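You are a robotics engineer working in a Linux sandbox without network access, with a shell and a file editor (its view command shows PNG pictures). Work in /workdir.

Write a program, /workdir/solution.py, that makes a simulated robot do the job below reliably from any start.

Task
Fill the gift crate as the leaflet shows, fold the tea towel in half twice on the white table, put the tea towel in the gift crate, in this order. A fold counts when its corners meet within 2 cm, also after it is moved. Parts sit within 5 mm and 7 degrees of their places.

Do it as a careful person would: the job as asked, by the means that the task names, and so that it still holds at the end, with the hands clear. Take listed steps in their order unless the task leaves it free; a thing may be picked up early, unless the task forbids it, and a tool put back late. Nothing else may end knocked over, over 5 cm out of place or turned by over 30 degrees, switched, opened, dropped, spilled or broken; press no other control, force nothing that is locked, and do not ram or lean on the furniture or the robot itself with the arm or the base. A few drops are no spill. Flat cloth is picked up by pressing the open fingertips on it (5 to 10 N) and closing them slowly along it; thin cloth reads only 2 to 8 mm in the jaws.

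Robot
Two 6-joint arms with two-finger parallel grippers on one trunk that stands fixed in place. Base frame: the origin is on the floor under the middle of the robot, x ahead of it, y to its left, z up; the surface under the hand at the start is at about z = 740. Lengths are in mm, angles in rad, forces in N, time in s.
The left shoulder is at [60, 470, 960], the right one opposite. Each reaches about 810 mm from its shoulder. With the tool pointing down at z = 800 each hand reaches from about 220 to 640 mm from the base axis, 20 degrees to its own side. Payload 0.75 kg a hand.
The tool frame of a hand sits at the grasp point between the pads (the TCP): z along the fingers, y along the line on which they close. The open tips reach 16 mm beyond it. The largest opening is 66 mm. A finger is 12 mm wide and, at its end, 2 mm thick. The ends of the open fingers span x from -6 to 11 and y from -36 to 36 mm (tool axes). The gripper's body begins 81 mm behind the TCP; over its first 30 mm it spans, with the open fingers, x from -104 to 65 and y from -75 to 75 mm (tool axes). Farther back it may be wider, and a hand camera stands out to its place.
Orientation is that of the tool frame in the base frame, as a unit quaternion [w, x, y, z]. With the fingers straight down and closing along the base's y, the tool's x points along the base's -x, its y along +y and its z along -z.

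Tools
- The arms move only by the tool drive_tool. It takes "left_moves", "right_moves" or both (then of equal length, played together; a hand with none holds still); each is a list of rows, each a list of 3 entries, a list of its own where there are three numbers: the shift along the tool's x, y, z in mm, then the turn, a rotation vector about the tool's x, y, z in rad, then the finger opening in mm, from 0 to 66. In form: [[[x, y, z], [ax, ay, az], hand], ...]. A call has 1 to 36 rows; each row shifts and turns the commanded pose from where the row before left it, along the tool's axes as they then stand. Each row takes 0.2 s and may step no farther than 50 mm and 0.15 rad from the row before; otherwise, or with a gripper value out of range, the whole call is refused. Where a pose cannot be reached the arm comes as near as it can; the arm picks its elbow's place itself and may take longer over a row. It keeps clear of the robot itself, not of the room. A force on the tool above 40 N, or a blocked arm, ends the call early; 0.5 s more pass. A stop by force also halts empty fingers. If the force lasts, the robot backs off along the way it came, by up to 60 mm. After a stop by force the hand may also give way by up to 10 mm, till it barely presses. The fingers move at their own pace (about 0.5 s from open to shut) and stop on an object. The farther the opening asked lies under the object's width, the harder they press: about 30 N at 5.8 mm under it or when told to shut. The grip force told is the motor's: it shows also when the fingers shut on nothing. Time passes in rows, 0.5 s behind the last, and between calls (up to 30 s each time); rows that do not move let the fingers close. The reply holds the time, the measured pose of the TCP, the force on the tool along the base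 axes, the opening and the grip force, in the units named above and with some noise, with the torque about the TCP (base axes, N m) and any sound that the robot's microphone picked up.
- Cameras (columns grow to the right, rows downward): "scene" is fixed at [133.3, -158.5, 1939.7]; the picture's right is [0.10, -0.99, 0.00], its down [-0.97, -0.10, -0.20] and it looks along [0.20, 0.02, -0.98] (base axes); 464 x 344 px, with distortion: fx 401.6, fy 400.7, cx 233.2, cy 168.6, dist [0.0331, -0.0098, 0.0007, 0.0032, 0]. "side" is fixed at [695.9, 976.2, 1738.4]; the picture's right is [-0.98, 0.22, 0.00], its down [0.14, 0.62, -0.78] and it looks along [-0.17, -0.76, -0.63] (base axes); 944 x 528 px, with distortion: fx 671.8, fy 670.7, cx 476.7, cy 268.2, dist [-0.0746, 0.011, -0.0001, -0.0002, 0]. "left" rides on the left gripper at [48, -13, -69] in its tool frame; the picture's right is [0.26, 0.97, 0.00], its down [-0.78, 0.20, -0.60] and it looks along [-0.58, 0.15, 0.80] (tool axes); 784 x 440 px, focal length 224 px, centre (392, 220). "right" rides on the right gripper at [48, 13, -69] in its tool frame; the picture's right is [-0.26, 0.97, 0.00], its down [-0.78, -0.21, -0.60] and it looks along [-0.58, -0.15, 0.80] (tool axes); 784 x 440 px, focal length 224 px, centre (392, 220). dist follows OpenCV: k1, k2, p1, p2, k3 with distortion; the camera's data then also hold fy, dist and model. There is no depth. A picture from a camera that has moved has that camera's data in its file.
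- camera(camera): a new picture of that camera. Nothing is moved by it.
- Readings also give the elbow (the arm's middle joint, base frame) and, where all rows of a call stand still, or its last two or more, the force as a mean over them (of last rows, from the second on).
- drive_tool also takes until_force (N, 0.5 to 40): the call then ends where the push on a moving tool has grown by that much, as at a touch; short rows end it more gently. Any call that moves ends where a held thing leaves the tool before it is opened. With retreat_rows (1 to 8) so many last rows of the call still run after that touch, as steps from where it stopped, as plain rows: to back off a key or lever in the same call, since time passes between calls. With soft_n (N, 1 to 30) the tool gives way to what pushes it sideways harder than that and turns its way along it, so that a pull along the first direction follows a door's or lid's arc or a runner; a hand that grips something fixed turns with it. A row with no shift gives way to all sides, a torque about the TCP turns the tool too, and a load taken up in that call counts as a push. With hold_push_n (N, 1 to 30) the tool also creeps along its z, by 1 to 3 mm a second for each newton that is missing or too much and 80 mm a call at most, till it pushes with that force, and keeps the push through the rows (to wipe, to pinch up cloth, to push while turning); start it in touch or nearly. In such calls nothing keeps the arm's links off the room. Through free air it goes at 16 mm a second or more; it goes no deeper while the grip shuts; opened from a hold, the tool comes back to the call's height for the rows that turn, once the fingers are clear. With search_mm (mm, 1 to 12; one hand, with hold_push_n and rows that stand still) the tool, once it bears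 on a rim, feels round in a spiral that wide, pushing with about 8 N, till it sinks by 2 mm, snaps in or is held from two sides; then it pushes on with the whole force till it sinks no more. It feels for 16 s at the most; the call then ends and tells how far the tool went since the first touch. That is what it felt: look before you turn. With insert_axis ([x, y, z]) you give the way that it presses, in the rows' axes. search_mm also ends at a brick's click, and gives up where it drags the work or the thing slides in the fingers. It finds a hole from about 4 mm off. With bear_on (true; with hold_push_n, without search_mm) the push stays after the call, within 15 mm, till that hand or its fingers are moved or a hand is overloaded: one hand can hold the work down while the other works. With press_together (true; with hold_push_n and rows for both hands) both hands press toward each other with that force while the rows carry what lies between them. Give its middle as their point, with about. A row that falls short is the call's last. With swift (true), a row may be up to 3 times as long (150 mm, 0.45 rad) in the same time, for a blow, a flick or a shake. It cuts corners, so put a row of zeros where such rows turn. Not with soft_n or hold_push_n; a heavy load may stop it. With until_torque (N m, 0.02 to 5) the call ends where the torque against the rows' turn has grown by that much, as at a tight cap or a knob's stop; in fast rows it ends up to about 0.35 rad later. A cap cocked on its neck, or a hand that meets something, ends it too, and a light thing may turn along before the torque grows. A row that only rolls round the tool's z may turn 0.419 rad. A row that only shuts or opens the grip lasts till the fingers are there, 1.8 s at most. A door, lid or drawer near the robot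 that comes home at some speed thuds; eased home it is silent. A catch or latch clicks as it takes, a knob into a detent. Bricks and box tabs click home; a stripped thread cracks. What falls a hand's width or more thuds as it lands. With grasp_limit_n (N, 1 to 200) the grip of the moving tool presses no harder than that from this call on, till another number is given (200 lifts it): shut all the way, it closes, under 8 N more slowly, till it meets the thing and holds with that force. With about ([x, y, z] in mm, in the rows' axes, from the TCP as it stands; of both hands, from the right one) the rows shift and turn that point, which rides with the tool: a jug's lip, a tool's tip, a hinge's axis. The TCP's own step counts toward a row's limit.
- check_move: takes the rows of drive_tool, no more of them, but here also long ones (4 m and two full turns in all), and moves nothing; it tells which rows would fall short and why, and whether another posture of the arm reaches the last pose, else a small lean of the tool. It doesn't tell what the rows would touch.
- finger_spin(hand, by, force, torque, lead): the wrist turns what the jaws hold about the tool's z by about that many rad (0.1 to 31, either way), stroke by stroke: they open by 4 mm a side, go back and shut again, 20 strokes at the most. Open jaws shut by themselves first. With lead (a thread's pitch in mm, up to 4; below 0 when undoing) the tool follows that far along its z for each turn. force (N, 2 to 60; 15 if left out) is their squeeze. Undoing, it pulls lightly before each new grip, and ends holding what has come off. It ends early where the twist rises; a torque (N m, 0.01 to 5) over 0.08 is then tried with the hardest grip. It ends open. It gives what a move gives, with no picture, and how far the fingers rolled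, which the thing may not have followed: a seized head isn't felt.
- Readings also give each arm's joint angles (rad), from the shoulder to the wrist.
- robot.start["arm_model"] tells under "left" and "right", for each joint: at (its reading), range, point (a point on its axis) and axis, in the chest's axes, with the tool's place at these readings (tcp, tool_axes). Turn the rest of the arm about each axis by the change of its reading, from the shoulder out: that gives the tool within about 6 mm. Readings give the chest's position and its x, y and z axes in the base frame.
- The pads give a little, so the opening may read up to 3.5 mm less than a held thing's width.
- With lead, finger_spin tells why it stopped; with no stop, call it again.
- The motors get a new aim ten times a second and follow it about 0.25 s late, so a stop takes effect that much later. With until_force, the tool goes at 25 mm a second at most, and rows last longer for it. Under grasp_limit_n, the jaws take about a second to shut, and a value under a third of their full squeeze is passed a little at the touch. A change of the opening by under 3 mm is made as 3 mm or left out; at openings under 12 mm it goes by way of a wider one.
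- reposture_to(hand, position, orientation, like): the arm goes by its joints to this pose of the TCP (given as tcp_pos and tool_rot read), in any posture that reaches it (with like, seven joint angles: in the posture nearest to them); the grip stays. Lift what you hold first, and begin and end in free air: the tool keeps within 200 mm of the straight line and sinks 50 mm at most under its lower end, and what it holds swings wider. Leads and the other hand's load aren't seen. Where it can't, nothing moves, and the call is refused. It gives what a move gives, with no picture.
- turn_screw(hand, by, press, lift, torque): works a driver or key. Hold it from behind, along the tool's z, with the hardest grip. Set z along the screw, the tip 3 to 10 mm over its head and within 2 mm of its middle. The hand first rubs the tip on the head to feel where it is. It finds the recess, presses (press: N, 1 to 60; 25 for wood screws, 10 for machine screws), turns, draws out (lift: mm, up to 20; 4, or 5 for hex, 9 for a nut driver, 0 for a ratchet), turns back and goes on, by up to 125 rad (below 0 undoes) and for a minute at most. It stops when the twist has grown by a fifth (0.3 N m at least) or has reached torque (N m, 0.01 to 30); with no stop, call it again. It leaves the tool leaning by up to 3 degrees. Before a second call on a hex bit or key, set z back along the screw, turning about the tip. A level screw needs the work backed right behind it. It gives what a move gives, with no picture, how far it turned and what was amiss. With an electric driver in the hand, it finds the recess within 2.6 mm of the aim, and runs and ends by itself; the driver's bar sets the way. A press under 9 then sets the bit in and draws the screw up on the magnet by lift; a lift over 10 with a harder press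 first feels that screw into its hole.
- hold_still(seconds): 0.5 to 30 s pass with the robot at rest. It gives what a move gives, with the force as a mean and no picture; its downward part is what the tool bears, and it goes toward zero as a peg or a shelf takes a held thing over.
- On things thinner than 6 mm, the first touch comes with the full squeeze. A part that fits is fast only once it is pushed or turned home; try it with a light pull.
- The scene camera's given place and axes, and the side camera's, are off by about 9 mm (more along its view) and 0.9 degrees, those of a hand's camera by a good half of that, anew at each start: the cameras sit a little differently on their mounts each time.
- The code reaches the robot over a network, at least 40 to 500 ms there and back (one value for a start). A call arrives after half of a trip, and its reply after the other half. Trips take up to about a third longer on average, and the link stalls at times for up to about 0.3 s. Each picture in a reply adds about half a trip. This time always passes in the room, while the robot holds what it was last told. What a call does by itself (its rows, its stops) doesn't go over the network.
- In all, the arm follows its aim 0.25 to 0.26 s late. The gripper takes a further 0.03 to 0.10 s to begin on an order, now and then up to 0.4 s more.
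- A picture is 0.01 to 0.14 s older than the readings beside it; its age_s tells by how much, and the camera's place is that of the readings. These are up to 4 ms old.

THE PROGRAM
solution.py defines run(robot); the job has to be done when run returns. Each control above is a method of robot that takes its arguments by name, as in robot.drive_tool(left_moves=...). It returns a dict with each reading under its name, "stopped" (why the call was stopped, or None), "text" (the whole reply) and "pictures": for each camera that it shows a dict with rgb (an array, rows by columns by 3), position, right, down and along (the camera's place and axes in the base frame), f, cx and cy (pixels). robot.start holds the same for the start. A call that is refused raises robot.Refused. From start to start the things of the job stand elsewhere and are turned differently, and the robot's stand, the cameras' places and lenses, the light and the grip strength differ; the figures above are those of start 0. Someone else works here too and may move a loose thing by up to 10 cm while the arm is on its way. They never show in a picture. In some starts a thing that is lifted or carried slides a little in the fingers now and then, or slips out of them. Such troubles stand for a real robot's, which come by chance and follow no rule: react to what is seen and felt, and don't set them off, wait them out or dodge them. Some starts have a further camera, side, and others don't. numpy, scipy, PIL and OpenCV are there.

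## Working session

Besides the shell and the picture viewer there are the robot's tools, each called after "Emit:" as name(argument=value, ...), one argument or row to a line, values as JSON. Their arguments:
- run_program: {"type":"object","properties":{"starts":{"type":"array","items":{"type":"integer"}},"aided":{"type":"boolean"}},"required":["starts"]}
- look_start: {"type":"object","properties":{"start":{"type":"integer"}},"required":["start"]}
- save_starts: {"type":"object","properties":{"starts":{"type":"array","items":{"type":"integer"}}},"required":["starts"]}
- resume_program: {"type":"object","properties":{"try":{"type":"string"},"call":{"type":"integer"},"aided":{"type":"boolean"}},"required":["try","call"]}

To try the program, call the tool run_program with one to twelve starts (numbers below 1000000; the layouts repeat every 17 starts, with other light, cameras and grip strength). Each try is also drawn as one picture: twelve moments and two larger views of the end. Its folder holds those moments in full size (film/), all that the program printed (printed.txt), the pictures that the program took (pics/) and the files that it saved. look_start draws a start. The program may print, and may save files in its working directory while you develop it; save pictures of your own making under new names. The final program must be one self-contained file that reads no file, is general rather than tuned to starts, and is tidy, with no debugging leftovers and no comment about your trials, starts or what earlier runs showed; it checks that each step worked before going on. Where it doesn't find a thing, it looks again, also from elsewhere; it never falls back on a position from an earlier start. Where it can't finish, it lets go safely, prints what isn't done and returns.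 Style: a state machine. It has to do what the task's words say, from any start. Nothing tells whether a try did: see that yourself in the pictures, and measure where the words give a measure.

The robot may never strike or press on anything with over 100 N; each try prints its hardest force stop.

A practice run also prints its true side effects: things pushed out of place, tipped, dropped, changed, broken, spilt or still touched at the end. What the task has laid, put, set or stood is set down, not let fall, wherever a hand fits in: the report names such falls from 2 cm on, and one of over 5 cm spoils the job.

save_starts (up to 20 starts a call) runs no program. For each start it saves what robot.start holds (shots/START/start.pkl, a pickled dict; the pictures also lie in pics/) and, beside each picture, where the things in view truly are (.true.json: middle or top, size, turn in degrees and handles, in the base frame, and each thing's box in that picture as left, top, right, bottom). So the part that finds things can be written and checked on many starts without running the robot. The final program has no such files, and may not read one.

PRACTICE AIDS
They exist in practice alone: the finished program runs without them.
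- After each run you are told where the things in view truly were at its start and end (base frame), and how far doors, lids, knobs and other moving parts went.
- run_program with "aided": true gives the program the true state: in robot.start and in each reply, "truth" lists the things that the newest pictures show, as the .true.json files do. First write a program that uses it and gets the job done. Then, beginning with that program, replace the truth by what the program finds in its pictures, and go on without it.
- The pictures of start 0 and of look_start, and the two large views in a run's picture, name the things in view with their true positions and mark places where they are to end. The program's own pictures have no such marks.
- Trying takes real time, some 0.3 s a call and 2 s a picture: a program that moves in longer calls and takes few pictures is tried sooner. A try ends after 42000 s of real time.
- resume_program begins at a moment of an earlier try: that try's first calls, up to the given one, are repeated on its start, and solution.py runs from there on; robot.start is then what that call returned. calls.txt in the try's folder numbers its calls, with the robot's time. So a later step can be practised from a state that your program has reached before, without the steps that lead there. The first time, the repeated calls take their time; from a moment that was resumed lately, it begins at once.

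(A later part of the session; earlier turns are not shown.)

```bash
cd /workdir; sed -n 278,322p src/h_fill.py; cat src/j_job.py; cat exp/dev.py exp/full.py
```

```text
    def put_down(self, part, T):
        bench, arm = self.bench, part.arm
        seat = T @ inv(part.in_hand)
        bench.go(arm, shifted(seat, 40 * UP))
        bench.move(Path(arm).line(shifted(seat, 8 * UP), 15))
        bench.settle(arm, tries=1)
        bench.move(Path(arm).line(shifted(seat, -2.5 * UP), 3))
        self.let_go(part, T, part.grip.wide)

    def let_go(self, part, T, opening):
        bench, arm = self.bench, part.arm
        bench.squeeze(arm, opening)
        part.arm, part.pose = None, T
        away = [reachable(arm, backed(arm.goal, distance), rise * UP) for rise, distance in ((0, 25), (12, 50), (20, 70))]
        path = Path(arm).line(away[0], 12)
        for T, opening in zip(away[1:], (opening, OPEN)):
            if arm.strain(T) < math.inf:
                path.open(opening).line(T)
        bench.move(path)

    def set_aside(self):
        """Put the part where it can be taken with a better grip, or by the other hand."""
        bench, part, placings = self.bench, self.part, self.placings(self.part)
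        for T in self.free_places(part, vec(420, -20, TABLE)):
            if self.best_pick(part, T, placings)[1] is not None:
                dbg('set aside', T[:3, 3])  # DEV
                self.put_down(part, T)
                return State.PICK
        raise Trouble("there is no room to set it down")

    def put_away(self, part):
        """Set a held part on the nearest free place."""
        for T in itertools.islice(self.free_places(part, at_height(part.arm.pose[:3, 3], TABLE)), 1):
            self.put_down(part, T)

    def watch(self, part):
        """Measure the held part against the crate; a thin one from the side as well, which shows best how it leans."""
        bench = self.bench
        views = [bench.look_at_crate(arm) for arm in bench.arms[part.model in JARS.values():]]
        bench.check_load(part, *(views[::-1] if part.name in IN_HOLDER else views))

    def vantage(self, point, tool):
        """A pose from which the left hand's camera sees a point under the right hand at `tool`.

        That is best from the hand's side, past all that stands there, and not along a wall of the crate.


# --------------------------------------------------------------------------
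# The state machine
# --------------------------------------------------------------------------

class Job:
    def __init__(self, robot):
        self.bench = Bench(robot)
        self.packer, self.folder = Packer(self.bench), Folder(self.bench)
        self.state = State.SURVEY
        self.mishaps = collections.Counter()
        self.failures = (Trouble, robot.Refused, ValueError, IndexError)  # the last two where a picture shows too little
        self.crate_place = None  # where the crate belongs while it stands aside

    def steps(self):
        """For each state, its step and the state that follows a mishap in it."""
        packer, folder = self.packer, self.folder
        return {
            State.SURVEY: (packer.survey, State.SURVEY),
            State.NEXT_PART: (packer.next_part, State.RESCUE_PART),
            State.FIND_PART: (packer.find_part, State.RESCUE_PART),
            State.PICK: (packer.pick, State.RESCUE_PART),
            State.CARRY: (packer.carry, State.RESCUE_PART),
            State.HAND_OVER: (packer.hand_over, State.RESCUE_PART),
            State.SET_ASIDE: (packer.set_aside, State.RESCUE_PART),
            State.PLACE: (packer.place, State.RESCUE_PART),
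            State.CHECK_PART: (packer.check_part, State.RESCUE_PART),
            State.INSPECT_PART: (packer.inspect_part, State.RESCUE_PART),
            State.TURN_SPOON: (packer.turn_spoon, State.RESCUE_PART),
            State.RESCUE_PART: (packer.rescue_part, State.RESCUE_PART),
            State.FILLED: (self.filled, State.FILLED),
            State.MAKE_ROOM: (self.make_room, State.MAKE_ROOM),
            State.LIFT_TOWEL: (folder.lift_towel, State.RESCUE_TOWEL),
            State.TAKE_DIAGONAL: (folder.take_diagonal, State.RESCUE_TOWEL),
            State.TAKE_EDGE: (folder.take_edge, State.RESCUE_TOWEL),
            State.SPREAD: (folder.spread, State.RESCUE_TOWEL),
            State.TAKE_END: (folder.take_end, State.RESCUE_TOWEL),
            State.FIRST_FOLD: (folder.first_fold, State.RESCUE_TOWEL),
            State.CHECK_FIRST: (folder.check_first, State.RESCUE_TOWEL),
            State.TURN_TOWEL: (folder.turn_towel, State.RESCUE_TOWEL),
            State.PEEL_CORNERS: (folder.peel_corners, State.RESCUE_TOWEL),
            State.CLAMP_CORNERS: (folder.clamp_corners, State.RESCUE_TOWEL),
            State.SECOND_FOLD: (folder.second_fold, State.RESCUE_TOWEL),
            State.CHECK_SECOND: (folder.check_second, State.RESCUE_TOWEL),
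            State.TAKE_FOLDED: (folder.take_folded, State.RESCUE_TOWEL),
            State.STOW: (folder.stow, State.RESCUE_TOWEL),
            State.CHECK_STOWED: (folder.check_stowed, State.RESCUE_TOWEL),
            State.RESCUE_TOWEL: (folder.rescue_towel, State.RESCUE_TOWEL),
            State.RETURN_CRATE: (self.return_crate, State.RETURN_CRATE),
        }

    def filled(self):
        """All parts have been seen in their places: go on with what is left."""
        if not self.folder.stowed:
            return State.MAKE_ROOM
        if self.crate_place is not None:
            return State.RETURN_CRATE
        self.bench.park()
        dbg('END', [seat_err(p) for p in self.bench.parts], stack())  # DEV
        return State.DONE

    def make_room(self):
        """Slide the crate aside if the towel needs its place."""
        bench = self.bench
        bench.follow_crate()
        shift, place = self.folder.choose_site(), bench.crate[:3, 3]
        if not shift:
            return State.LIFT_TOWEL
        if self.crate_place is None:
            self.crate_place = place
        self.packer.slide_crate(place - shift * EY)
        return State.TURN_SPOON

    def return_crate(self):
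        self.bench.follow_crate()
        away = self.bench.crate[:3, 3] - self.crate_place
        astray = norm(away) > 40
        if astray:
            self.packer.slide_crate(self.crate_place + 18 * unit(away))
        self.crate_place = None
        return State.TURN_SPOON if astray else State.NEXT_PART

    def give_up(self, reason):
        """Set down what the hands hold, and tell what is left to do."""
        bench = self.bench
        remedies = [functools.partial(self.packer.put_away, part) for part in bench.parts if part.arm is not None]
        remedies += [self.folder.rescue_towel] * bool(self.folder.yaws) + [self.return_crate] * (self.crate_place is not None)
        for remedy in remedies + [bench.park]:
            with contextlib.suppress(*self.failures):
                remedy()
        undone = [f"the {part.name} is not in its place" for part in bench.parts if not part.packed]
        undone += ["the towel is not folded and in the crate"] * (not self.folder.stowed)
        undone += ["the crate is not back in its place"] * (self.crate_place is not None)
        print(f"Stopped, because {reason}. Not done: {'; '.join(undone) or 'the last check'}.")

    def run(self):
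        while self.state is not State.DONE:
            step, fallback = self.steps()[self.state]
            checkpoint(self)  # DEV
            try:
                self.state = step()
            except self.failures as trouble:
                troubled(self, trouble, fallback)  # DEV
                self.mishaps[fallback, self.packer.part] += 1
                if self.mishaps[fallback, self.packer.part] > 7:
                    self.give_up(f"in step {self.state.name} {trouble}")
                    return
                self.state = fallback
        print("The crate is filled, and the folded towel lies in it.")
        if self.folder.uneven:
            print("Not done: the towel's corners were not seen to meet.")


def run(robot):
    Job(robot).run()

NAMES = {'red jar': 'rhubarb sauce jar', 'purple jar': 'chia jam jar', 'yellow jar': 'maple syrup jar', 'green jar': 'chutney jar', 'divider': 'crate divider', 'spoon': 'jam spoon', 'dipper': 'syrup dipper'}
def g6(g): return np.r_[g[:3], g[3:] / DEG].round(1)
def gs(g): return '%s/%d/w%d' % (apply(g.tool, TIP).round(), round(math.acos(-g.tool[2, 2]) / DEG), g.width)
def err(part, T):
    t = LOG.truth.get(NAMES.get(part.name))
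    if not t: return '--'
    return np.r_[apply(T, part.model.high * UP / 2) - t['centre'], wrap(heading(T[:3, 0]) / DEG - t['yaw'], 180) * (part.turns is TWOFOLD), math.acos(min(1, T[2, 2])) / DEG, t['tilt']].round(1)
def seat_err(part):
    t, c = LOG.truth.get(NAMES.get(part.name)), LOG.truth.get('gift crate')
    if not t: return '--'
    C = level(at_height(c['centre'], 740), c['yaw'] * DEG)
    return np.r_[apply(inv(C @ part.home), t['centre']) - part.model.high * UP / 2, wrap(t['yaw'] - c['yaw'], 180), t['tilt']].round(1)
def rel_err(b, part, T):
    t, c = LOG.truth.get(NAMES.get(part.name)), LOG.truth.get('gift crate')
    if not t: return '--'
    return (apply(inv(b.crate) @ T, part.model.high * UP / 2) - apply(inv(level(at_height(c['centre'], 740), c['yaw'] * DEG)), t['centre'])).round(1)
def own(): return np.array(LOG.truth['tea towel']['own_corners'])
def gaps(): C = own(); return [int(norm(C[i] - C[j])) for i, j in ((0, 3), (1, 2), (0, 1), (2, 3), (0, 2), (1, 3))]
def checkpoint(job):
    "save what is needed to resume"
    b = job.bench
    dbg('==', job.state.name)
    d = dict(state=job.state.name, err=[o.error for o in (b.scene, b.left, b.right)], seat=[a.seat for a in b.arms],
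             arm=[(a.command, a.opening, a.aim, a.trim, a.play) for a in b.arms], crate=b.crate if CRATE in b.marks else None,
             fix=[b.fixtures[m] for m in (HOLDER, LEAFLET, BLOCK) if m in b.fixtures], crate_place=job.crate_place, heap=b.heap[0][0].parts[0] if b.heap else None, edges=b.edges,
             parts=[dict(p.__dict__, model=None, grips=None, turns=None, arm=p.arm and p.arm.side, grip=p.grip and p.grips.index(p.grip)) for p in b.parts],
             part=job.packer.part and job.packer.part.name,
             folder={k: [tuple(c) for c in v] if k == 'corners' and v else v for k, v in job.folder.__dict__.items() if k not in ('bench', 'left', 'right', 'yaws', 'pinches') and not callable(v)}, pinches={a.side: tuple(y) for a, y in job.folder.pinches.items()}, yaws={a.side: y for a, y in job.folder.yaws.items()})
    with contextlib.suppress(Exception): _pk.dumps(d); _cps[LOG.n] = d; _pk.dump(_cps, open('cp.pkl', 'wb'))
_cps = {}
def restore(robot, run, n):
    d = _pk.load(open('/workdir/runs/%s/cp.pkl' % run, 'rb'))[n]
    now = robot.start
    first = _pk.load(open('/workdir/shots/0/start.pkl', 'rb'))
    robot.start = first; job = Job(robot); b = job.bench; robot.start = dict(now, pictures=now.get('pictures') or {})
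    b.survey = Survey()
    for o, e, s in zip((b.scene, b.left, b.right), d['err'], (SCENE_SPREAD, ARM_SPREAD, ARM_SPREAD)):
        o.error = e; b.survey.register(o, s); b.survey.add([o], lambda x, e=e, s=s: (x - e) / s * 30)
    for a, s, c in zip(b.arms, d['seat'], d['arm']):
        a.read(now if 'left_tcp_pos' in now else robot.hold_still(seconds=0.5)); a.seat = s; a.command, a.opening, a.aim, a.trim, a.play = c
    b.marks[CRATE] = m = b.survey.landmark(d['crate']); b.survey.add([m], lambda e: e / vec(.5, .5, .003))
    b.fixtures = dict(zip((HOLDER, LEAFLET, BLOCK), d["fix"])); b.heap = [] if d["heap"] is None else [(Solid(d["heap"]), pose())]; b.edges = d['edges']
    for p, q in zip(b.parts, d['parts']):
        p.__dict__.update({k: v for k, v in q.items() if k in ('pose', 'last', 'in_hand', 'packed', 'home', 'checked')})
        p.arm = q['arm'] and getattr(b, q['arm']); p.grip = None if q['grip'] is None else p.grips[min(q['grip'], len(p.grips) - 1)]
        if p.name == d['part']: job.packer.part = p
    job.folder.__dict__.update(d['folder']); job.folder.yaws = {getattr(b, k): v for k, v in d['yaws'].items()}
    job.folder.corners = [Corner(*c) for c in d['folder'].get('corners') or []]
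    job.folder.pinches = {getattr(b, k): Pinch(*v) for k, v in d.get('pinches', {}).items()}
    for (k, (T, w)), p in zip(sorted(d.get('grips', {}).items()), FLAT_PINCHES):
        job.folder.pinches[getattr(b, k)] = p._replace(point=vec(1, 1, 0) * (6 + w / 2) - p.away * w / 2, opening=w)
    job.state = State[d['state']]; job.crate_place = d.get('crate_place')
    return job
def guarded(f):
    try: f()
    except Exception as e:
        import traceback; dbg(traceback.format_exc()); print(repr(e)[:200])
def auto_restore(robot):
    import glob
    now = robot.start
    for fn in sorted(glob.glob('/workdir/runs/0[2-9]*/cp.pkl')):
        try: cps = _pk.load(open(fn, 'rb'))
        except Exception: continue
        f = open(fn.replace('cp.pkl', 'log.pkl'), 'rb'); last = hit = None
        while True:
            try: n, name, kw, r, t = _pk.load(f)
            except Exception: break
            last = r if 'left_tcp_pos' in r else last
            if n in cps and abs(last['time_s'] - now.get('time_s', last['time_s'])) < 4:
                if 'left_tcp_pos' not in now: now = robot.start = robot.hold_still(seconds=0.5)
                if all(norm(np.subtract(last[k], now[k])) < 1.2 for k in ('left_tcp_pos', 'right_tcp_pos')):
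                    hit = n
        if hit is not None: dbg('restored', fn, hit); job = restore(robot, fn.split('/')[-2], hit); job.bench.look(); return job
FILM = 0
def film(f, paths):
    "play a pinch in pieces, with pictures"
    if FILM and len(paths[0].rows) > 9:
        for k in (-5, -2):
            heads = []
            for p in paths: h = copy.copy(p); h.rows, p.rows = p.rows[:k], p.rows[k:]; heads.append(h)
            f.play(*heads); [f.bench.look(p.arm) for p in paths]; dbg('   film', *[(p.arm.width, tips(p.arm).round(1), round(p.arm.force[2])) for p in paths], *own())
def side_view():
    with contextlib.suppress(Exception): LOG.camera(camera='side')
def more(*a): pass
CYCLES = [0, 0]
def lenient(f, bad=None):
    if bad: dbg('REJECT')
    return bad is not None or f.refolds >= 1
def again(f):
    if CYCLES[0] < 2: raise Trouble('again')
def layers(T):
    C = own()
    if len(C) < 4 or not ORDER[0]: return []
    return [tuple(int(x) for x in c.round()) for c in apply(inv(T), C[list(ORDER[0])] + (3, -2, 0))]
def troubled(job, trouble, fallback):
    import traceback
    dbg('TROUBLE', job.state.name, trouble if isinstance(trouble, Trouble) else traceback.format_exc(), [(x.name, x.lineno) for x in traceback.extract_tb(trouble.__traceback__)][1:4])
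    if str(trouble) != 'again': [job.bench.look(a) for a in (*job.bench.arms, None)]
    if fallback is State.RESCUE_TOWEL and CYCLES[0] >= 2 + CYCLES[1] or job.state is State.RESCUE_TOWEL and job.mishaps[fallback, job.packer.part] > 3: job.mishaps[fallback, job.packer.part] += 9
_lift_towel = Folder.lift_towel
def lift_towel(self):
    CYCLES[0] += 1; dbg('CYCLE', CYCLES[0]); ORDER[0] = None; tune(CYCLES[0])
    return _lift_towel(self)
Folder.lift_towel = lift_towel
def tune(n): pass
def second_pat(f, frame):
    left, c = f.left, f.corners[0]
    point = c.tip + 22 * c.inward + 3 * UP
    with contextlib.suppress(Trouble):
        f.bench.move(f.bench.aside(f.right))
        f.bench.go(left, shifted(f.aim({left: Pinch(point, range(6), 0)})[left], 55 * UP), 0)
        f.pat({left: [point]})
ORDER = [None]
def stack():
    "F1: top minus bottom corner at (left, right); later: L2, L3, L4 minus L1, and the largest gap"
    C = own()
    if len(C) < 4: return ''
    D = np.linalg.norm(C[:, None] - C[None], axis=-1)
    if ORDER[0] is None: return gaps()
    l1, l2, l3, l4 = ORDER[0]; r = lambda v: tuple(int(round(x)) for x in v)
    if D[l1, l4] > 100: return 'left %s right %s' % (r(C[l2] - C[l1]), r(C[l3] - C[l4]))
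    return 'L2 %s L3 %s L4 %s max %d' % (r(C[l2] - C[l1]), r(C[l3] - C[l1]), r(C[l4] - C[l1]), D.max())
def note(self, frame, *words, cams=None):
    b = self.bench
    [b.look(a) for a in cams or b.arms]
    C = apply(inv(frame), own() + (3, -2, 0))
    dbg(*words, [a.width for a in b.arms], *[tuple(int(x) for x in c.round()) for c in (C[list(ORDER[0])] if ORDER[0] and len(C) == 4 else C)], stack())
_first_fold = Folder.first_fold
def first_fold(self):
    C = own()
    if len(C) == 4:
        o = np.argsort(C[:, 2]); low, high = sorted(o[:2], key=lambda i: -C[i, 1]), sorted(o[2:], key=lambda i: -C[i, 1])
        ORDER[0] = low[0], high[0], high[1], low[1]; dbg('F1 order', *ORDER[0])
    return _first_fold(self)
Folder.first_fold = first_fold

import os
K = int((os.getcwd().split('start') + ['0'])[1] or 0)
def tune(n):
    return
    TUNE['peel'] = 20 * ((K + n) % 3); dbg('TUNE', TUNE)
_give_up = Job.give_up
def run(robot):
    def go():
        job = Job(robot)
        def give_up(reason):
            dbg('GIVE UP', reason)
            p = job.packer.part
            if p is None or job.state is State.SURVEY: return _give_up(job, reason)
            with contextlib.suppress(Trouble):
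                if p.arm: job.packer.put_away(p)
            p.arm, p.packed, p.checked, job.state = None, True, True, State.NEXT_PART; job.run()
        job.give_up = give_up
        job.run()
    guarded(go)
```

```bash
cd /workdir; sed -n 1,480p src/i_towel.py
```

```text
# --------------------------------------------------------------------------
# The tea towel. It is lifted by its corners so that its own weight straightens it.
# --------------------------------------------------------------------------

TOWEL_WIDTH, TOWEL_LENGTH = 300.0, 420.0
DIAGONAL = math.hypot(TOWEL_WIDTH, TOWEL_LENGTH)
NIP = vec(8, 0, 16.5)  # where the fingertips hold cloth, in the tool frame
AJAR = 36.0  # the usual opening before a pinch
CLOTH = 1.1  # the least opening that cloth gives
STRIPE = 18.0  # the width of the red and the white stripes that make the towel's checks

Corner = collections.namedtuple("Corner", "tip inward blunt", defaults=[0.0])
# The fingers meet at `point`. One of them may stand there from the start, while the other begins
# in the direction `away` from it, and `drop` lower: on the bare table, to push several layers up.
Pinch = collections.namedtuple("Pinch", "point yaws opening away drop thickest", defaults=[vec(0, 0, 0), 0.0, OPEN])
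# Pinches of the left and the right hand, given along the two edges of a corner.
FLAT_PINCHES = Pinch(vec(21, 45, 0), [0], AJAR, -EY), Pinch(vec(45, 21, 0), [math.pi / 2], AJAR, -EX)
# Pinches of two layers by the right hand, beside the loose corners and at the fold.
PEEL_PINCH = Pinch(vec(42, 40, 0), [math.pi], 52, -EY, 1.6, 6.5)
SPINE_PINCH = Pinch(vec(40, 30, 0), [math.pi / 2], 52, -EX, 1.6, 6.5)
FOURFOLD_BITE = 48.0
COMPARTMENT = vec(0, (Crate.SLOT - 3 - Crate.INNER) / 2, 0)  # the middle of the towel's place in the crate
SIDEWAYS = np.array([[-1.0, 0, 0], [0, 0, -1], [0, -1, 0]])  # a hand that points to the right, one finger above the other
CLAMP = vec(26, -24, 0)  # where such a hand takes a left corner by its faces
CLAMPED = vec(30, -28, 0)  # where its fingertips then are, seen from that corner
RESTARTS = 1  # how often the folding is begun anew because the corners do not meet


def tips(arm):
    return apply(arm.pose, NIP)


def tips_at(point, R):
    return pose(point - R @ NIP, R)


def opened(T, pinch, opening):
    """The pose of a hand at an opening, if its fingers meet at T."""
    away, point = np.sign(T[:3, 1] @ pinch.away) * T[:3, 1], apply(T, NIP)
    roll = rot(pinch.drop / max(opening, 18) * np.cross(UP, away))
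    return tips_at(point + roll @ away * max(opening, 4) / 2, roll @ T[:3, :3])


def slanted(T, away):
    """The pose from which a corner that dangles from the fingers comes down on T pointing `away`."""
    return tips_at(apply(T, NIP) + 7 * away + 8 * UP, rot(0.5 * np.cross(away, UP)) @ T[:3, :3])


def push(arm, T, force, slide):
    """How far beyond T to send a soft arm, so that it presses straight down while it slides.

    It is softer the farther it reaches, and digs in when it slides outward.
    """
    back = at_height(arm.shoulder - T[:3, 3], 0)
    depth = force * (norm(back) / 480) ** 2 * (1 + 0.5 * unit(back) @ slide / max(norm(slide), 1))
    return max(depth, 3) * (0.57 * unit(back) - UP)


def widened(pinch, extra):
    return pinch._replace(point=pinch.point + extra * (vec(1, 1, 0) - pinch.away), opening=pinch.opening + extra)


def at_corner(corner, pinch):
    yaw = heading(corner.inward) - math.pi / 4
    return pinch._replace(point=apply(level(corner.tip, yaw), pinch.point), yaws=np.add(pinch.yaws, yaw),
                          away=rot(yaw * UP) @ pinch.away)


def crossing(lines):
    """The point nearest to some lines, each given by two points, and how far the farthest passes from it."""
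    across = [np.eye(3) - np.outer(unit(b - a), unit(b - a)) for a, b in lines]
    point = np.linalg.lstsq(sum(across), sum(M @ a for M, (a, _) in zip(across, lines)), rcond=None)[0]
    return point, max(norm(M @ (point - a)) for M, (a, _) in zip(across, lines))


def corner_of(points, outward):
    """The corner of a patch that lies farthest in a direction: the tightest right angle around it."""
    tip = points[(points @ outward).argmax()]
    close = points[np.linalg.norm(points - tip, axis=1) < 60] - tip
    wedges = []
    for angle in heading(-close.mean(0)) + np.linspace(-0.5, 0.5, 41):
        normals = np.array([toward(angle - math.pi / 4), toward(angle + math.pi / 4)])
        apex = (close @ normals.T).max(0) @ normals
        wedges.append((norm(apex) + 5 * norm(toward(angle) + unit(close.mean(0))), apex, -toward(angle)))
    _, apex, inward = cheapest(wedges)
    return Corner(at_height(tip + apex * min(1, 6 / (norm(apex) + 1e-6)), TABLE), inward, norm(apex))


def checked_corner(view, corner, stripes, height, reach):
    """(doubt, corner) for the place within reach of a corner where the top layer's checks look as they do at a corner.

    The red `stripes` begin so far along the corner's right and left edge.
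    """
    redness = 1 - np.exp(view.shades[..., 1] - view.shades[..., 0])
    checks = np.add.outer(*[np.float32((np.arange(44) + 0.5 - begin) % (2 * STRIPE) < STRIPE) for begin in stripes])
    plan, options = floor_plan((0.5 - reach,) * 2, (reach + 44,) * 2, 1.0, height), []
    for turn in np.linspace(-0.24, 0.24, 13):
        frame = level(corner.tip, heading(corner.inward) - math.pi / 4 + turn)
        scores = cv2.matchTemplate(np.nan_to_num(view.read(redness, apply(frame, plan)), nan=0.35),
                                   cv2.GaussianBlur(checks, (0, 0), 1), cv2.TM_CCOEFF_NORMED)
        x, y = np.unravel_index(scores.argmax(), scores.shape)
        options.append((1 - scores.max(), corner._replace(tip=apply(frame, (x - reach, y - reach, 0)))))
    return cheapest(options)


def end_stripes(begins):
    """Where the red stripes begin at the left and the right corner of an end, given that across and along the towel on the left."""
    return begins, (begins[1], begins[0] + STRIPE)


def squared(left, right):
    """The two corners of an edge, each pointing as that edge demands."""
    along = unit(left.tip - right.tip)
    across = np.cross(along, UP) * np.sign(left.inward[0] + right.inward[0])
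    return [corner._replace(inward=unit(across - side * along)) for corner, side in ((left, 1), (right, -1))]


def edge(middle, width, facing=1):
    """The left and right corner of an edge that faces the robot, or with `facing` -1 away from it."""
    return [Corner(middle + side * width / 2 * EY, unit((facing, -side, 0))) for side in (1, -1)]


def lie_flat(corners):
    """Whether the corners of a short edge are sharp and as far apart as they should be."""
    return abs(norm(corners[0].tip - corners[1].tip) - TOWEL_WIDTH) < 22 and max(corner.blunt for corner in corners) < 19


def glide(paths, goals, step):
    """Extend paths in step with each other: the fingertips go straight while the wrists turn evenly."""
    rows = math.ceil(max(norm(gap(path.end, goals[path.arm]) * (1, 1, 1, 150, 150, 150)) for path in paths) / step + 0.01)
    return [path.glide(goals[path.arm], NIP, rows) for path in paths]


class Hands:
    """The two hands as they deal with cloth."""

    def __init__(self, bench):
        self.bench = bench
        self.left, self.right = bench.arms
        self.yaws = {}  # for each hand that holds the towel, how it is turned

    def obstacles(self):
        return [(ROOM, pose(-20 * UP)), (STAND, pose())] + self.bench.things()

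    def hold_poses(self, arm, point, yaw, before, steady=None):
        """(cost, pose) for the ways to hold the fingertips at a point, if need be with a `steady` lean."""
        way = heading(point - arm.shoulder)
        for lean, to, turn in itertools.product(np.arange(0, 1.45, 0.12), (way, way - 0.5, way + 0.5, yaw), (0, -0.4, 0.4)):
            T = tips_at(point, downward(yaw + turn, lean, to))
            tilt = abs(lean - 0.35) if steady is None else 8 * norm(T[:3, 2] - downward(yaw, steady)[:, 2])
            yield arm.strain(T) + tilt + 5 * abs(turn) + 2 * norm(gap(before, T)[3:]), T

    def pinch_poses(self, arm, pinch):
        """(cost, pose) for the ways to have the fingertips meet on the table, best at one of the pinch's yaws."""
        layers = max(pinch.drop, 0)
        for yaw, turn, lean in itertools.product(pinch.yaws, np.arange(-3, 4) * 0.2, np.arange(-0.36, 1, 0.12)):
            T = tips_at(pinch.point + (2 + layers / 2 + max(3 * lean, -9 * lean)) * UP, downward(yaw + turn, lean))
            above = shifted(opened(T, pinch, pinch.opening), 50 * UP)
            yield arm.strain(T) + arm.strain(above) / 3 + abs(lean - 0.4) + (layers + 3 * (lean < 0.1)) * abs(lean - 0.12) + 8 * turn ** 2, T

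    def wedged(self, frame, point, opening=0.0, roll=0.0):
        """The pose of a hand that points into a frame from the left, as flat as it can, with its lower fingertip at a point."""
        for pitch in np.arange(0.3, 1, 0.015):
            R = frame[:3, :3] @ rot(pitch * EX) @ SIDEWAYS @ rot(-roll * UP)
            T = pose(apply(frame, point) - R @ (TIP - np.sign(R[2, 1]) * opening / 2 * EY), R)
            if apply(T, PALM)[:, 2].min() > TABLE + 9 and clearance(hand(opening), T, self.bench.things(), 16) > 15:
                dbg('  wedged', np.round(point), round(pitch, 2), self.left.strain(T))  # DEV
                return T
        raise Trouble("the hand cannot get there")

    def choose(self, offers, before=None, opening=AJAR):
        """One pose from each arm's offers: the cheapest that keep clear of the room and of the other hand.

        The hands also keep clear of each other on their way from the poses `before`.
        """
        shape = hand(opening)
        obstacles = self.obstacles() + [(shape, shifted(arm.pose, -sink * UP))
                                        for arm in self.bench.arms if arm not in offers for sink in (0, 30, 60)]
        ranked = [sorted((option for option in offer if option[0] < math.inf), key=lambda option: option[0])
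                  for offer in offers.values()]
        clear = [itertools.islice((option for option in options if clearance(shape, option[1], obstacles, 13) > 12), 40)
                 for options in ranked]

        def apart(poses, share=0.0):
            first, *others = [nudged(T, share * gap(T, earlier)) for T, earlier in zip(poses, before or poses)]
            return clearance(shape, first, [(shape, T) for T in others])
        for choice in sorted(itertools.product(*clear), key=lambda choice: sum(cost for cost, _ in choice)):
            poses = [T for _, T in choice]
            if apart(poses) > 24 and min(apart(poses, 0.35), apart(poses, 0.65)) > 12:
                return dict(zip(offers, poses))
        raise Trouble("the hands cannot get there")

    def play(self, *paths):
        """Cloth that shifts in the fingers may stop a call, so go on for as long as they still feel it."""
        for _ in range(8):
            stopped = self.bench.run(*paths)
            if any(arm.width < CLOTH for arm in self.yaws):
                raise Trouble("it has left the fingers")
            if not stopped:
                return
            if "left the tool" not in stopped:
                break
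        raise Trouble(stopped)

    def draw(self, *stops, step=28.0, rest=0, steady=None):
        """Take the hands that hold the towel through stops, each a point for every such hand, the left first."""
        paths = [Path(arm) for arm in self.bench.arms if arm in self.yaws]
        for points in stops:
            begins = [apply(path.end, NIP) for path in paths]
            turns = [wrap(self.yaws[path.arm] + path.arm.outward * 0.7) - wrap(tool_yaw(path.end) + path.arm.outward * 0.7)
                     for path in paths]
            legs = math.ceil(max(*map(norm, np.subtract(points, begins) / 150), *map(abs, turns)) + 0.01)
            for left in np.linspace(1, 0, legs + 1)[1:]:
                offers = {path.arm: self.hold_poses(path.arm, point + left * (begin - point),
                                                    self.yaws[path.arm] - left * turn, path.end, steady)
                          for path, point, begin, turn in zip(paths, points, begins, turns)}
                glide(paths, self.choose(offers, [path.end for path in paths]), step)
        self.play(*(path.wait(rest) for path in paths))
        dbg('  drew', [path.arm.width for path in paths], *[tips(path.arm).round() for path in paths], '|', *own())  # DEV

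    def aim(self, pinches):
        """For each arm, the pose at which its fingers meet in a pinch."""
        goals = self.choose({arm: self.pinch_poses(arm, pinch) for arm, pinch in pinches.items()})
        dbg('  aim', *[(arm.side, apply(T, NIP).round(), round(tool_yaw(T) / DEG), round(math.acos(-T[2, 2]) / DEG)) for arm, T in goals.items()])  # DEV
        return goals

    def hover(self, poses, height=20.0, step=16.0):
        self.play(*glide([Path(arm) for arm in poses], {arm: shifted(T, height * UP) for arm, T in poses.items()}, step))

    def pressing(self, steps, force, approaches=None):
        """Come close to the cloth. Gives paths that press the fingertips on it and go through (pose, opening) steps."""
        self.hover({arm: stops[0][0] for arm, stops in steps.items()} | (approaches or {}))
        self.bench.settle(*steps, tries=1)
        paths = []
        for arm, stops in steps.items():
            poses = [T for T, _ in stops]
            pushes = [push(arm, T, force, slide) for T, slide in zip(poses, np.gradient([apply(T, NIP) for T in poses], axis=0))]
            paths.append(Path(arm).line(poses[0], 5).by(pushes[0], 5))
            for i, (T, opening) in enumerate(stops[1:], 1):
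                paths[-1].open(opening).add(shifted(T, pushes[i] - i / len(stops) * UP))
        return paths

    def pinch(self, pinches, force=9.0, lift=30 * UP):
        """Pinch the cloth up. The hands that catch it are noted in `yaws`."""
        goals = self.aim(pinches)
        steps = {}
        for arm, pinch in pinches.items():
            lead = -3 * (pinch.drop > 0) * pinch.away  # the bare table holds the outer finger back
            steps[arm] = [(shifted(opened(goals[arm], pinch, opening), lead * (1 - opening / pinch.opening)), opening)
                          for opening in (*np.arange(pinch.opening, 13, -4), 0)]
        for arm, ((T, opening), *_) in reversed(steps.items()):
            self.bench.go(arm, shifted(T, 55 * UP), opening)
        paths = self.pressing(steps, force)
        with contextlib.suppress(Trouble):  # thick cloth may push back too hard
            self.play(*paths)
        dbg('  pressed', *[(arm.width, arm.grasp, (tips(arm) - apply(T, NIP)).round(), round(arm.force[2])) for arm, T in goals.items()], *own())  # DEV
        # Fingers that the table has held back shut fully only on a new order.
        self.play(*(Path(arm).open(0).line(T, 10).open(4).wait(1).open(0).wait(1) for arm, T in goals.items()))
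        for roll in (0.3, -0.3, 0.45):  # a crease that stands across the jaws props them open until it is tipped over
            propped = {arm: T for arm, T in goals.items() if arm.width > pinches[arm].thickest}
            if propped: [self.bench.look(arm) for arm in propped]; dbg('  propped', roll, [arm.width for arm in goals])  # DEV
            self.play(*(Path(arm).open(arm.width + 10).wait(1).line(tips_at(apply(T, NIP) + UP, T[:3, :3] @ rot(roll * EX)), 20)
                        .open(0).wait(1).line(T, 20) for arm, T in propped.items()))
        self.play(*(Path(arm).by(lift, 10) for arm in goals))
        self.yaws.update({arm: tool_yaw(T) for arm, T in goals.items() if arm.width > CLOTH})
        [self.bench.look(arm) for arm in goals]; dbg('  lifted', [arm.width for arm in goals], *own())  # DEV

    def unpinch(self, pinches, dangling=False):
        """Set the cloth down and open the fingers: the inner one holds it, the outer one brushes the pinch flat."""
        goals = {arm: shifted(T, UP) for arm, T in self.aim(pinches).items()}
        approaches = {arm: slanted(T, pinches[arm].away) for arm, T in goals.items() if dangling}
        paths = self.pressing({arm: [(opened(goals[arm], pinch._replace(drop=-1), opening), opening)
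                                     for opening in (0, *np.arange(14, pinch.opening + 4, 5))]
                               for arm, pinch in pinches.items()}, 3.0,
                              {arm: T for arm, T in approaches.items() if arm.strain(shifted(T, 20 * UP)) < math.inf})
        self.yaws = {}
        self.play(*paths)
        [self.bench.look(arm) for arm in goals]; dbg('  opened', *[g6(gap(arm.goal, arm.pose)) for arm in goals], *own(), gaps())  # DEV
        self.play(*(Path(arm).by(24 * UP, 8).by(-50 * arm.goal[:3, 2], 25) for arm in goals))
        [self.bench.look(arm) for arm in goals]  # DEV

    def release(self, *arms):
        self.yaws = {arm: yaw for arm, yaw in self.yaws.items() if arm not in arms}
        away = {arm: unit(UP - 2 * arm.goal[:3, 2]) for arm in arms}
        self.play(*(Path(arm).open(AJAR).wait(1).by(24 * away[arm], 8).by(45 * away[arm], 25) for arm in arms))

    def pat(self, walks):
        """Chase the slack out of the cloth: each hand presses its shut fingertips on some points in turn."""
        paths = []
        for arm, points in walks.items():
            axis = np.cross(unit(at_height(points[0] - arm.shoulder, 0)), UP)
            R = min((rot(lean * axis) @ arm.goal[:3, :3] for lean in np.arange(0, 0.7, 0.1)),
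                    key=lambda R: sum(arm.strain(tips_at(point + z * UP, R)) == math.inf for point in points for z in (0, 60)))
            poses = [tips_at(point + 4 * UP, R) for point in points]
            paths.append(Path(arm).open(0).wait(2).line(pose(at_height(poses[0][:3, 3], arm.goal[2, 3]), R), 25))
            paths[-1].line(shifted(poses[0], 10 * UP), rows=4)
            for T in poses:
                paths[-1].add(shifted(T, 10 * UP)).add(shifted(T, push(arm, T, 4, 0 * UP))).wait(1).add(shifted(T, 12 * UP))
        self.play(*(path.by(45 * UP, 15) for path in paths))
        [self.bench.look(arm) for arm in walks]; dbg('  patted', *[arm.width for arm in walks], *own(), stack())  # DEV

    def shove(self, places, spots):
        """Slide the flat towel through some places, with each hand's fingertips pressed on a spot of it."""
        track = places[:1]
        for place in places[1:]:
            begin, way = track[-1], gap(track[-1], place)
            rows = math.ceil(norm(way * (1, 1, 1, 0, 0, 130)) / 11)
            track += [nudged(begin, way * (i + 1) / rows) for i in range(rows)]

        def touching(arm, place, spot, yaw):
            point = apply(place, spot)
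            reach = at_height(point - arm.shoulder, 0)
            lean = (0.12 + 0.75 * ramp(norm(reach), 470, 730)) * unit(reach) - 0.3 * ramp(point[0], 310, 240) * EX
            return tips_at(point, downward(heading(place[:3, 0]) + yaw, norm(lean), heading(lean)))

        def tours(arm, spot):
            for yaw in np.arange(16) * math.pi / 8:
                poses = [touching(arm, place, spot, yaw) for place in track]
                strain = max(map(arm.strain, poses))
                if strain < math.inf and all(clearance(hand(0), T, self.obstacles()) > 14 for T in poses):
                    yield strain, poses
        for (_, left), (_, right) in sorted(itertools.product(*map(tours, self.bench.arms, spots)),
                                            key=lambda pair: pair[0][0] + pair[1][0]):
            if all(clearance(hand(0), A, [(hand(0), B)]) > 24 for A, B in zip(left, right)):
                break
        else:
            raise Trouble("the hands cannot get there")
        steps = {self.left: [(T, 0) for T in left], self.right: [(T, 0) for T in right]}
        dbg('  shove', *[max(arm.strain(T) for T, _ in steps[arm]) for arm in steps], min(clearance(hand(0), A, [(hand(0), B)], 60) for (A, _), (B, _) in zip(*steps.values())))  # DEV
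        for arm, stops in steps.items():
            self.bench.go(arm, shifted(stops[0][0], 55 * UP), 0)
        self.play(*(path.line(steps[path.arm][-1][0], 10).by(50 * UP, 12) for path in self.pressing(steps, 4.0)))
        dbg('SHOVED', *own(), stack())  # DEV

    def stretch(self, most):
        """Move the hands apart until the cloth holds them back, or are `most` apart. Gives the length between them."""
        def apart(poses):
            return apply(poses[0], NIP) - apply(poses[1], NIP)
        lags = []
        while True:
            told = apart([arm.goal for arm in self.bench.arms])
            span = norm(apart([arm.pose for arm in self.bench.arms]))
            lags.append(norm(told) - span)
            if norm(told) > most - 5 or lags[-1] > min(lags) + 10:
                dbg('  stretch', span, np.round(lags), self.left.force, self.right.force, *own())  # DEV
                return span
            more = min(22, most - norm(told)) / 2
            self.play(*(Path(arm).by(arm.outward * more * unit(told)) for arm in self.bench.arms))

    def facing(self, arm, point, distance, aside, lean):
        """A pose with the fingertips some way before a point in the air, about `aside` from the arm's own way."""
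        offers = []
        for turn, more in itertools.product((0, -0.2, 0.2, -0.4, 0.4), (0, -0.15, 0.15, -0.3, 0.3)):
            way = heading(point - arm.shoulder) - arm.outward * aside + turn
            T = tips_at(point - distance * toward(way), downward(way, lean + more))
            offers.append((arm.strain(T) + 5 * abs(turn) + 5 * abs(more), T))
        return self.choose({arm: offers})[arm]

    def lowest_in(self, arm, guess):
        """The eye of a hand's camera, and the point beside a guess in whose line the towel's lowest corner hangs, or None."""
        view = self.bench.look(arm)
        rows, columns = np.nonzero(self.bench.towel_pixels(view))
        points = view.on_plane(np.c_[columns, rows], guess, at_height(guess - view.eye, 0))
        points = points[np.linalg.norm((points - guess)[:, :2], axis=1) < 150]
        if len(points) < 100:
            return None
        return view.eye, points[np.linalg.norm(points - points[points[:, 2].argmin()], axis=1) < 32].mean(0)

    def catch(self, holder, taker):
        """Take the lowest corner of the hanging towel, found from three sides. Tells whether that worked; None if it is too high."""
        bench, sights = self.bench, []
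        point = at_height(tips(holder), TABLE + 170)
        for distance, rise, aside, lean in ((170, -20, 0, 0.8), (120, -50, -0.55, 0.8), (120, -50, 0.55, 0.8), (60, -8, 0.55, 1.2)):
            bench.go(taker, self.facing(taker, point + rise * UP, distance, aside, lean), OPEN)
            sights.append(self.lowest_in(taker, point))
            if sights[-1] is None:
                return None if len(sights) == 1 else False
            point, miss = crossing(sights[-3:]) if len(sights) > 1 else (sights[0][1], 0)
            if norm((point - tips(holder))[:2]) > 150 or point[2] < TABLE + 60:
                return False
            if len(sights) == 1 and point[2] > TABLE + 260:
                return None
        dbg('  lowest', point.round(), miss, 'true', (min(own(), key=lambda c: c[2]) - point).round())  # DEV
        T = backed(tips_at(point, taker.goal[:3, :3]), -12)
        if miss > 15 or taker.strain(T) == math.inf:
            return False
        self.play(Path(taker).line(T, 15))
        bench.settle(taker, within=3, tries=1)
        self.play(Path(taker).open(0).wait(1))
        bench.look(taker); dbg('  caught', taker.width, *own())  # DEV
        if taker.width < CLOTH:
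            self.play(Path(taker).open(OPEN).line(backed(T, 80), 30))
            return False
        self.yaws[taker] = tool_yaw(T)
        return True


class Folder(Hands):
    def __init__(self, bench):
        super().__init__(bench)
        self.site = None  # the middle of the line on which the corners are to lie, along the table's near edge
        self.swaps = self.flips = self.hangs = 0  # how often it has changed hands, changed ends and been hung up again
        self.peels = self.refolds = 0  # how often the folded towel's corners have been lifted, and the first fold undone
        self.span = None  # the length of cloth between the hands
        self.corners = None  # the two near corners of the towel where it lies, the left first
        self.pinches = {}  # for each hand that has pinched a flat corner, how
        self.stripes = None  # where the red stripes begin at the corner that the left hand has pinched
        self.place = None  # the pose of the folded towel's middle, with x pointing from its corners to the last fold
        self.leading = None  # the way from there to the edge that is held
        self.restarts, self.uneven, self.stowed = 0, False, False

    def abreast(self, x, y, height, apart=None):
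        return [self.site + (x, y + side * (apart or self.span) / 2, height) for side in (1, -1)]

    def farthest(self, x, y):
        """How far, up to x, both hands can go beyond the site."""
        x = min(x, 580 - self.site[0])
        while max(norm((point - arm.shoulder)[:2]) for arm, point in zip(self.bench.arms, self.abreast(x, y, 0))) > 700:
            x -= 10
        return x

    def patch(self, view):
        points = self.bench.towel_points(view)
        if len(points) < 300:
            raise Trouble("the towel is not to be seen")
        return points

    def corner_in(self, view, expected, reach=110.0, height=2.0):
        """The corner that a view shows near an expected one, and whether all around its tip is in sight."""
        points = self.bench.towel_points(view, near(pose(expected.tip), reach + 12), 1.0, TABLE + height)
        if len(points) < 300:
            return expected, False
        found = corner_of(points, -expected.inward)
        around = found.tip + [6 * toward(angle) for angle in range(6)]
        clear = view.shows(around).all() and abs(found.tip - expected.tip).max() < reach
        blur = 1.3 * norm(found.tip - view.eye) / view.focal[0]
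        found = found._replace(tip=found.tip + blur * found.inward)
        dbg('  corner', view.arm and view.arm.side, clear, found.tip[:2].round(), round(heading(found.inward) / DEG), round(found.blunt), 'true', (min(own(), key=lambda c: norm(c - found.tip)) - found.tip).round())  # DEV
        return found, clear

    def view_corner(self, arm, corner, reach=110.0):
        """Look closely for the corner that is expected to lie like this one. Gives the view and the corner."""
        seen = corner
        for distance in (200, 300, 220):
            view = self.bench.peek(arm, seen.tip, distance, lean=0.2)
            seen, clear = self.corner_in(view, Corner(seen.tip, corner.inward), reach)
            if clear:
                return view, seen
        raise Trouble("a corner is not to be seen")

    def find_corner(self, arm, corner, reach=110.0):
        return self.view_corner(arm, corner, reach)[1]

    def look_down(self, arm, corner):
        self.bench.go(arm, overhead(arm, corner.tip + 40 * corner.inward, 200), OPEN)
        return self.bench.look(arm)

    def choose_site(self):
        """Choose where to fold. Gives how far the crate has to go to the right for that."""
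        bench = self.bench
        x, crate = bench.edges[0] + 40, apply(bench.crate, CRATE.points)[:, 1].max()
        others = np.vstack([apply(bench.fixtures[model], model.points) for model in (HOLDER, BLOCK)])[:, :2]

        def cost(y):
            room = np.linalg.norm(others - (x + 130, y), axis=1).min()
            return abs(y) / 100 + 2 * ramp(room, 245, 195) ** 2 + 20 * ramp(room, 200, 100) + (crate > y - 215)
        y = min(range(-110, 90, 10), key=cost)
        self.site = vec(x, y, TABLE)
        dbg('site', self.site, np.linalg.norm(others - (x + 130, y), axis=1).min(), crate)  # DEV
        return crate - (y - 235) if crate > y - 215 else 0

    def lift_towel(self):
        """Take the heap by the part that sticks out most."""
        bench = self.bench
        bench.park()
        middle = self.patch(bench.look()).mean(0)
        arm = self.left if middle[1] > 0 else self.right
        self.swaps, self.flips, self.hangs, self.refolds, self.pinches = 0, 0, 0, 0, {}
```

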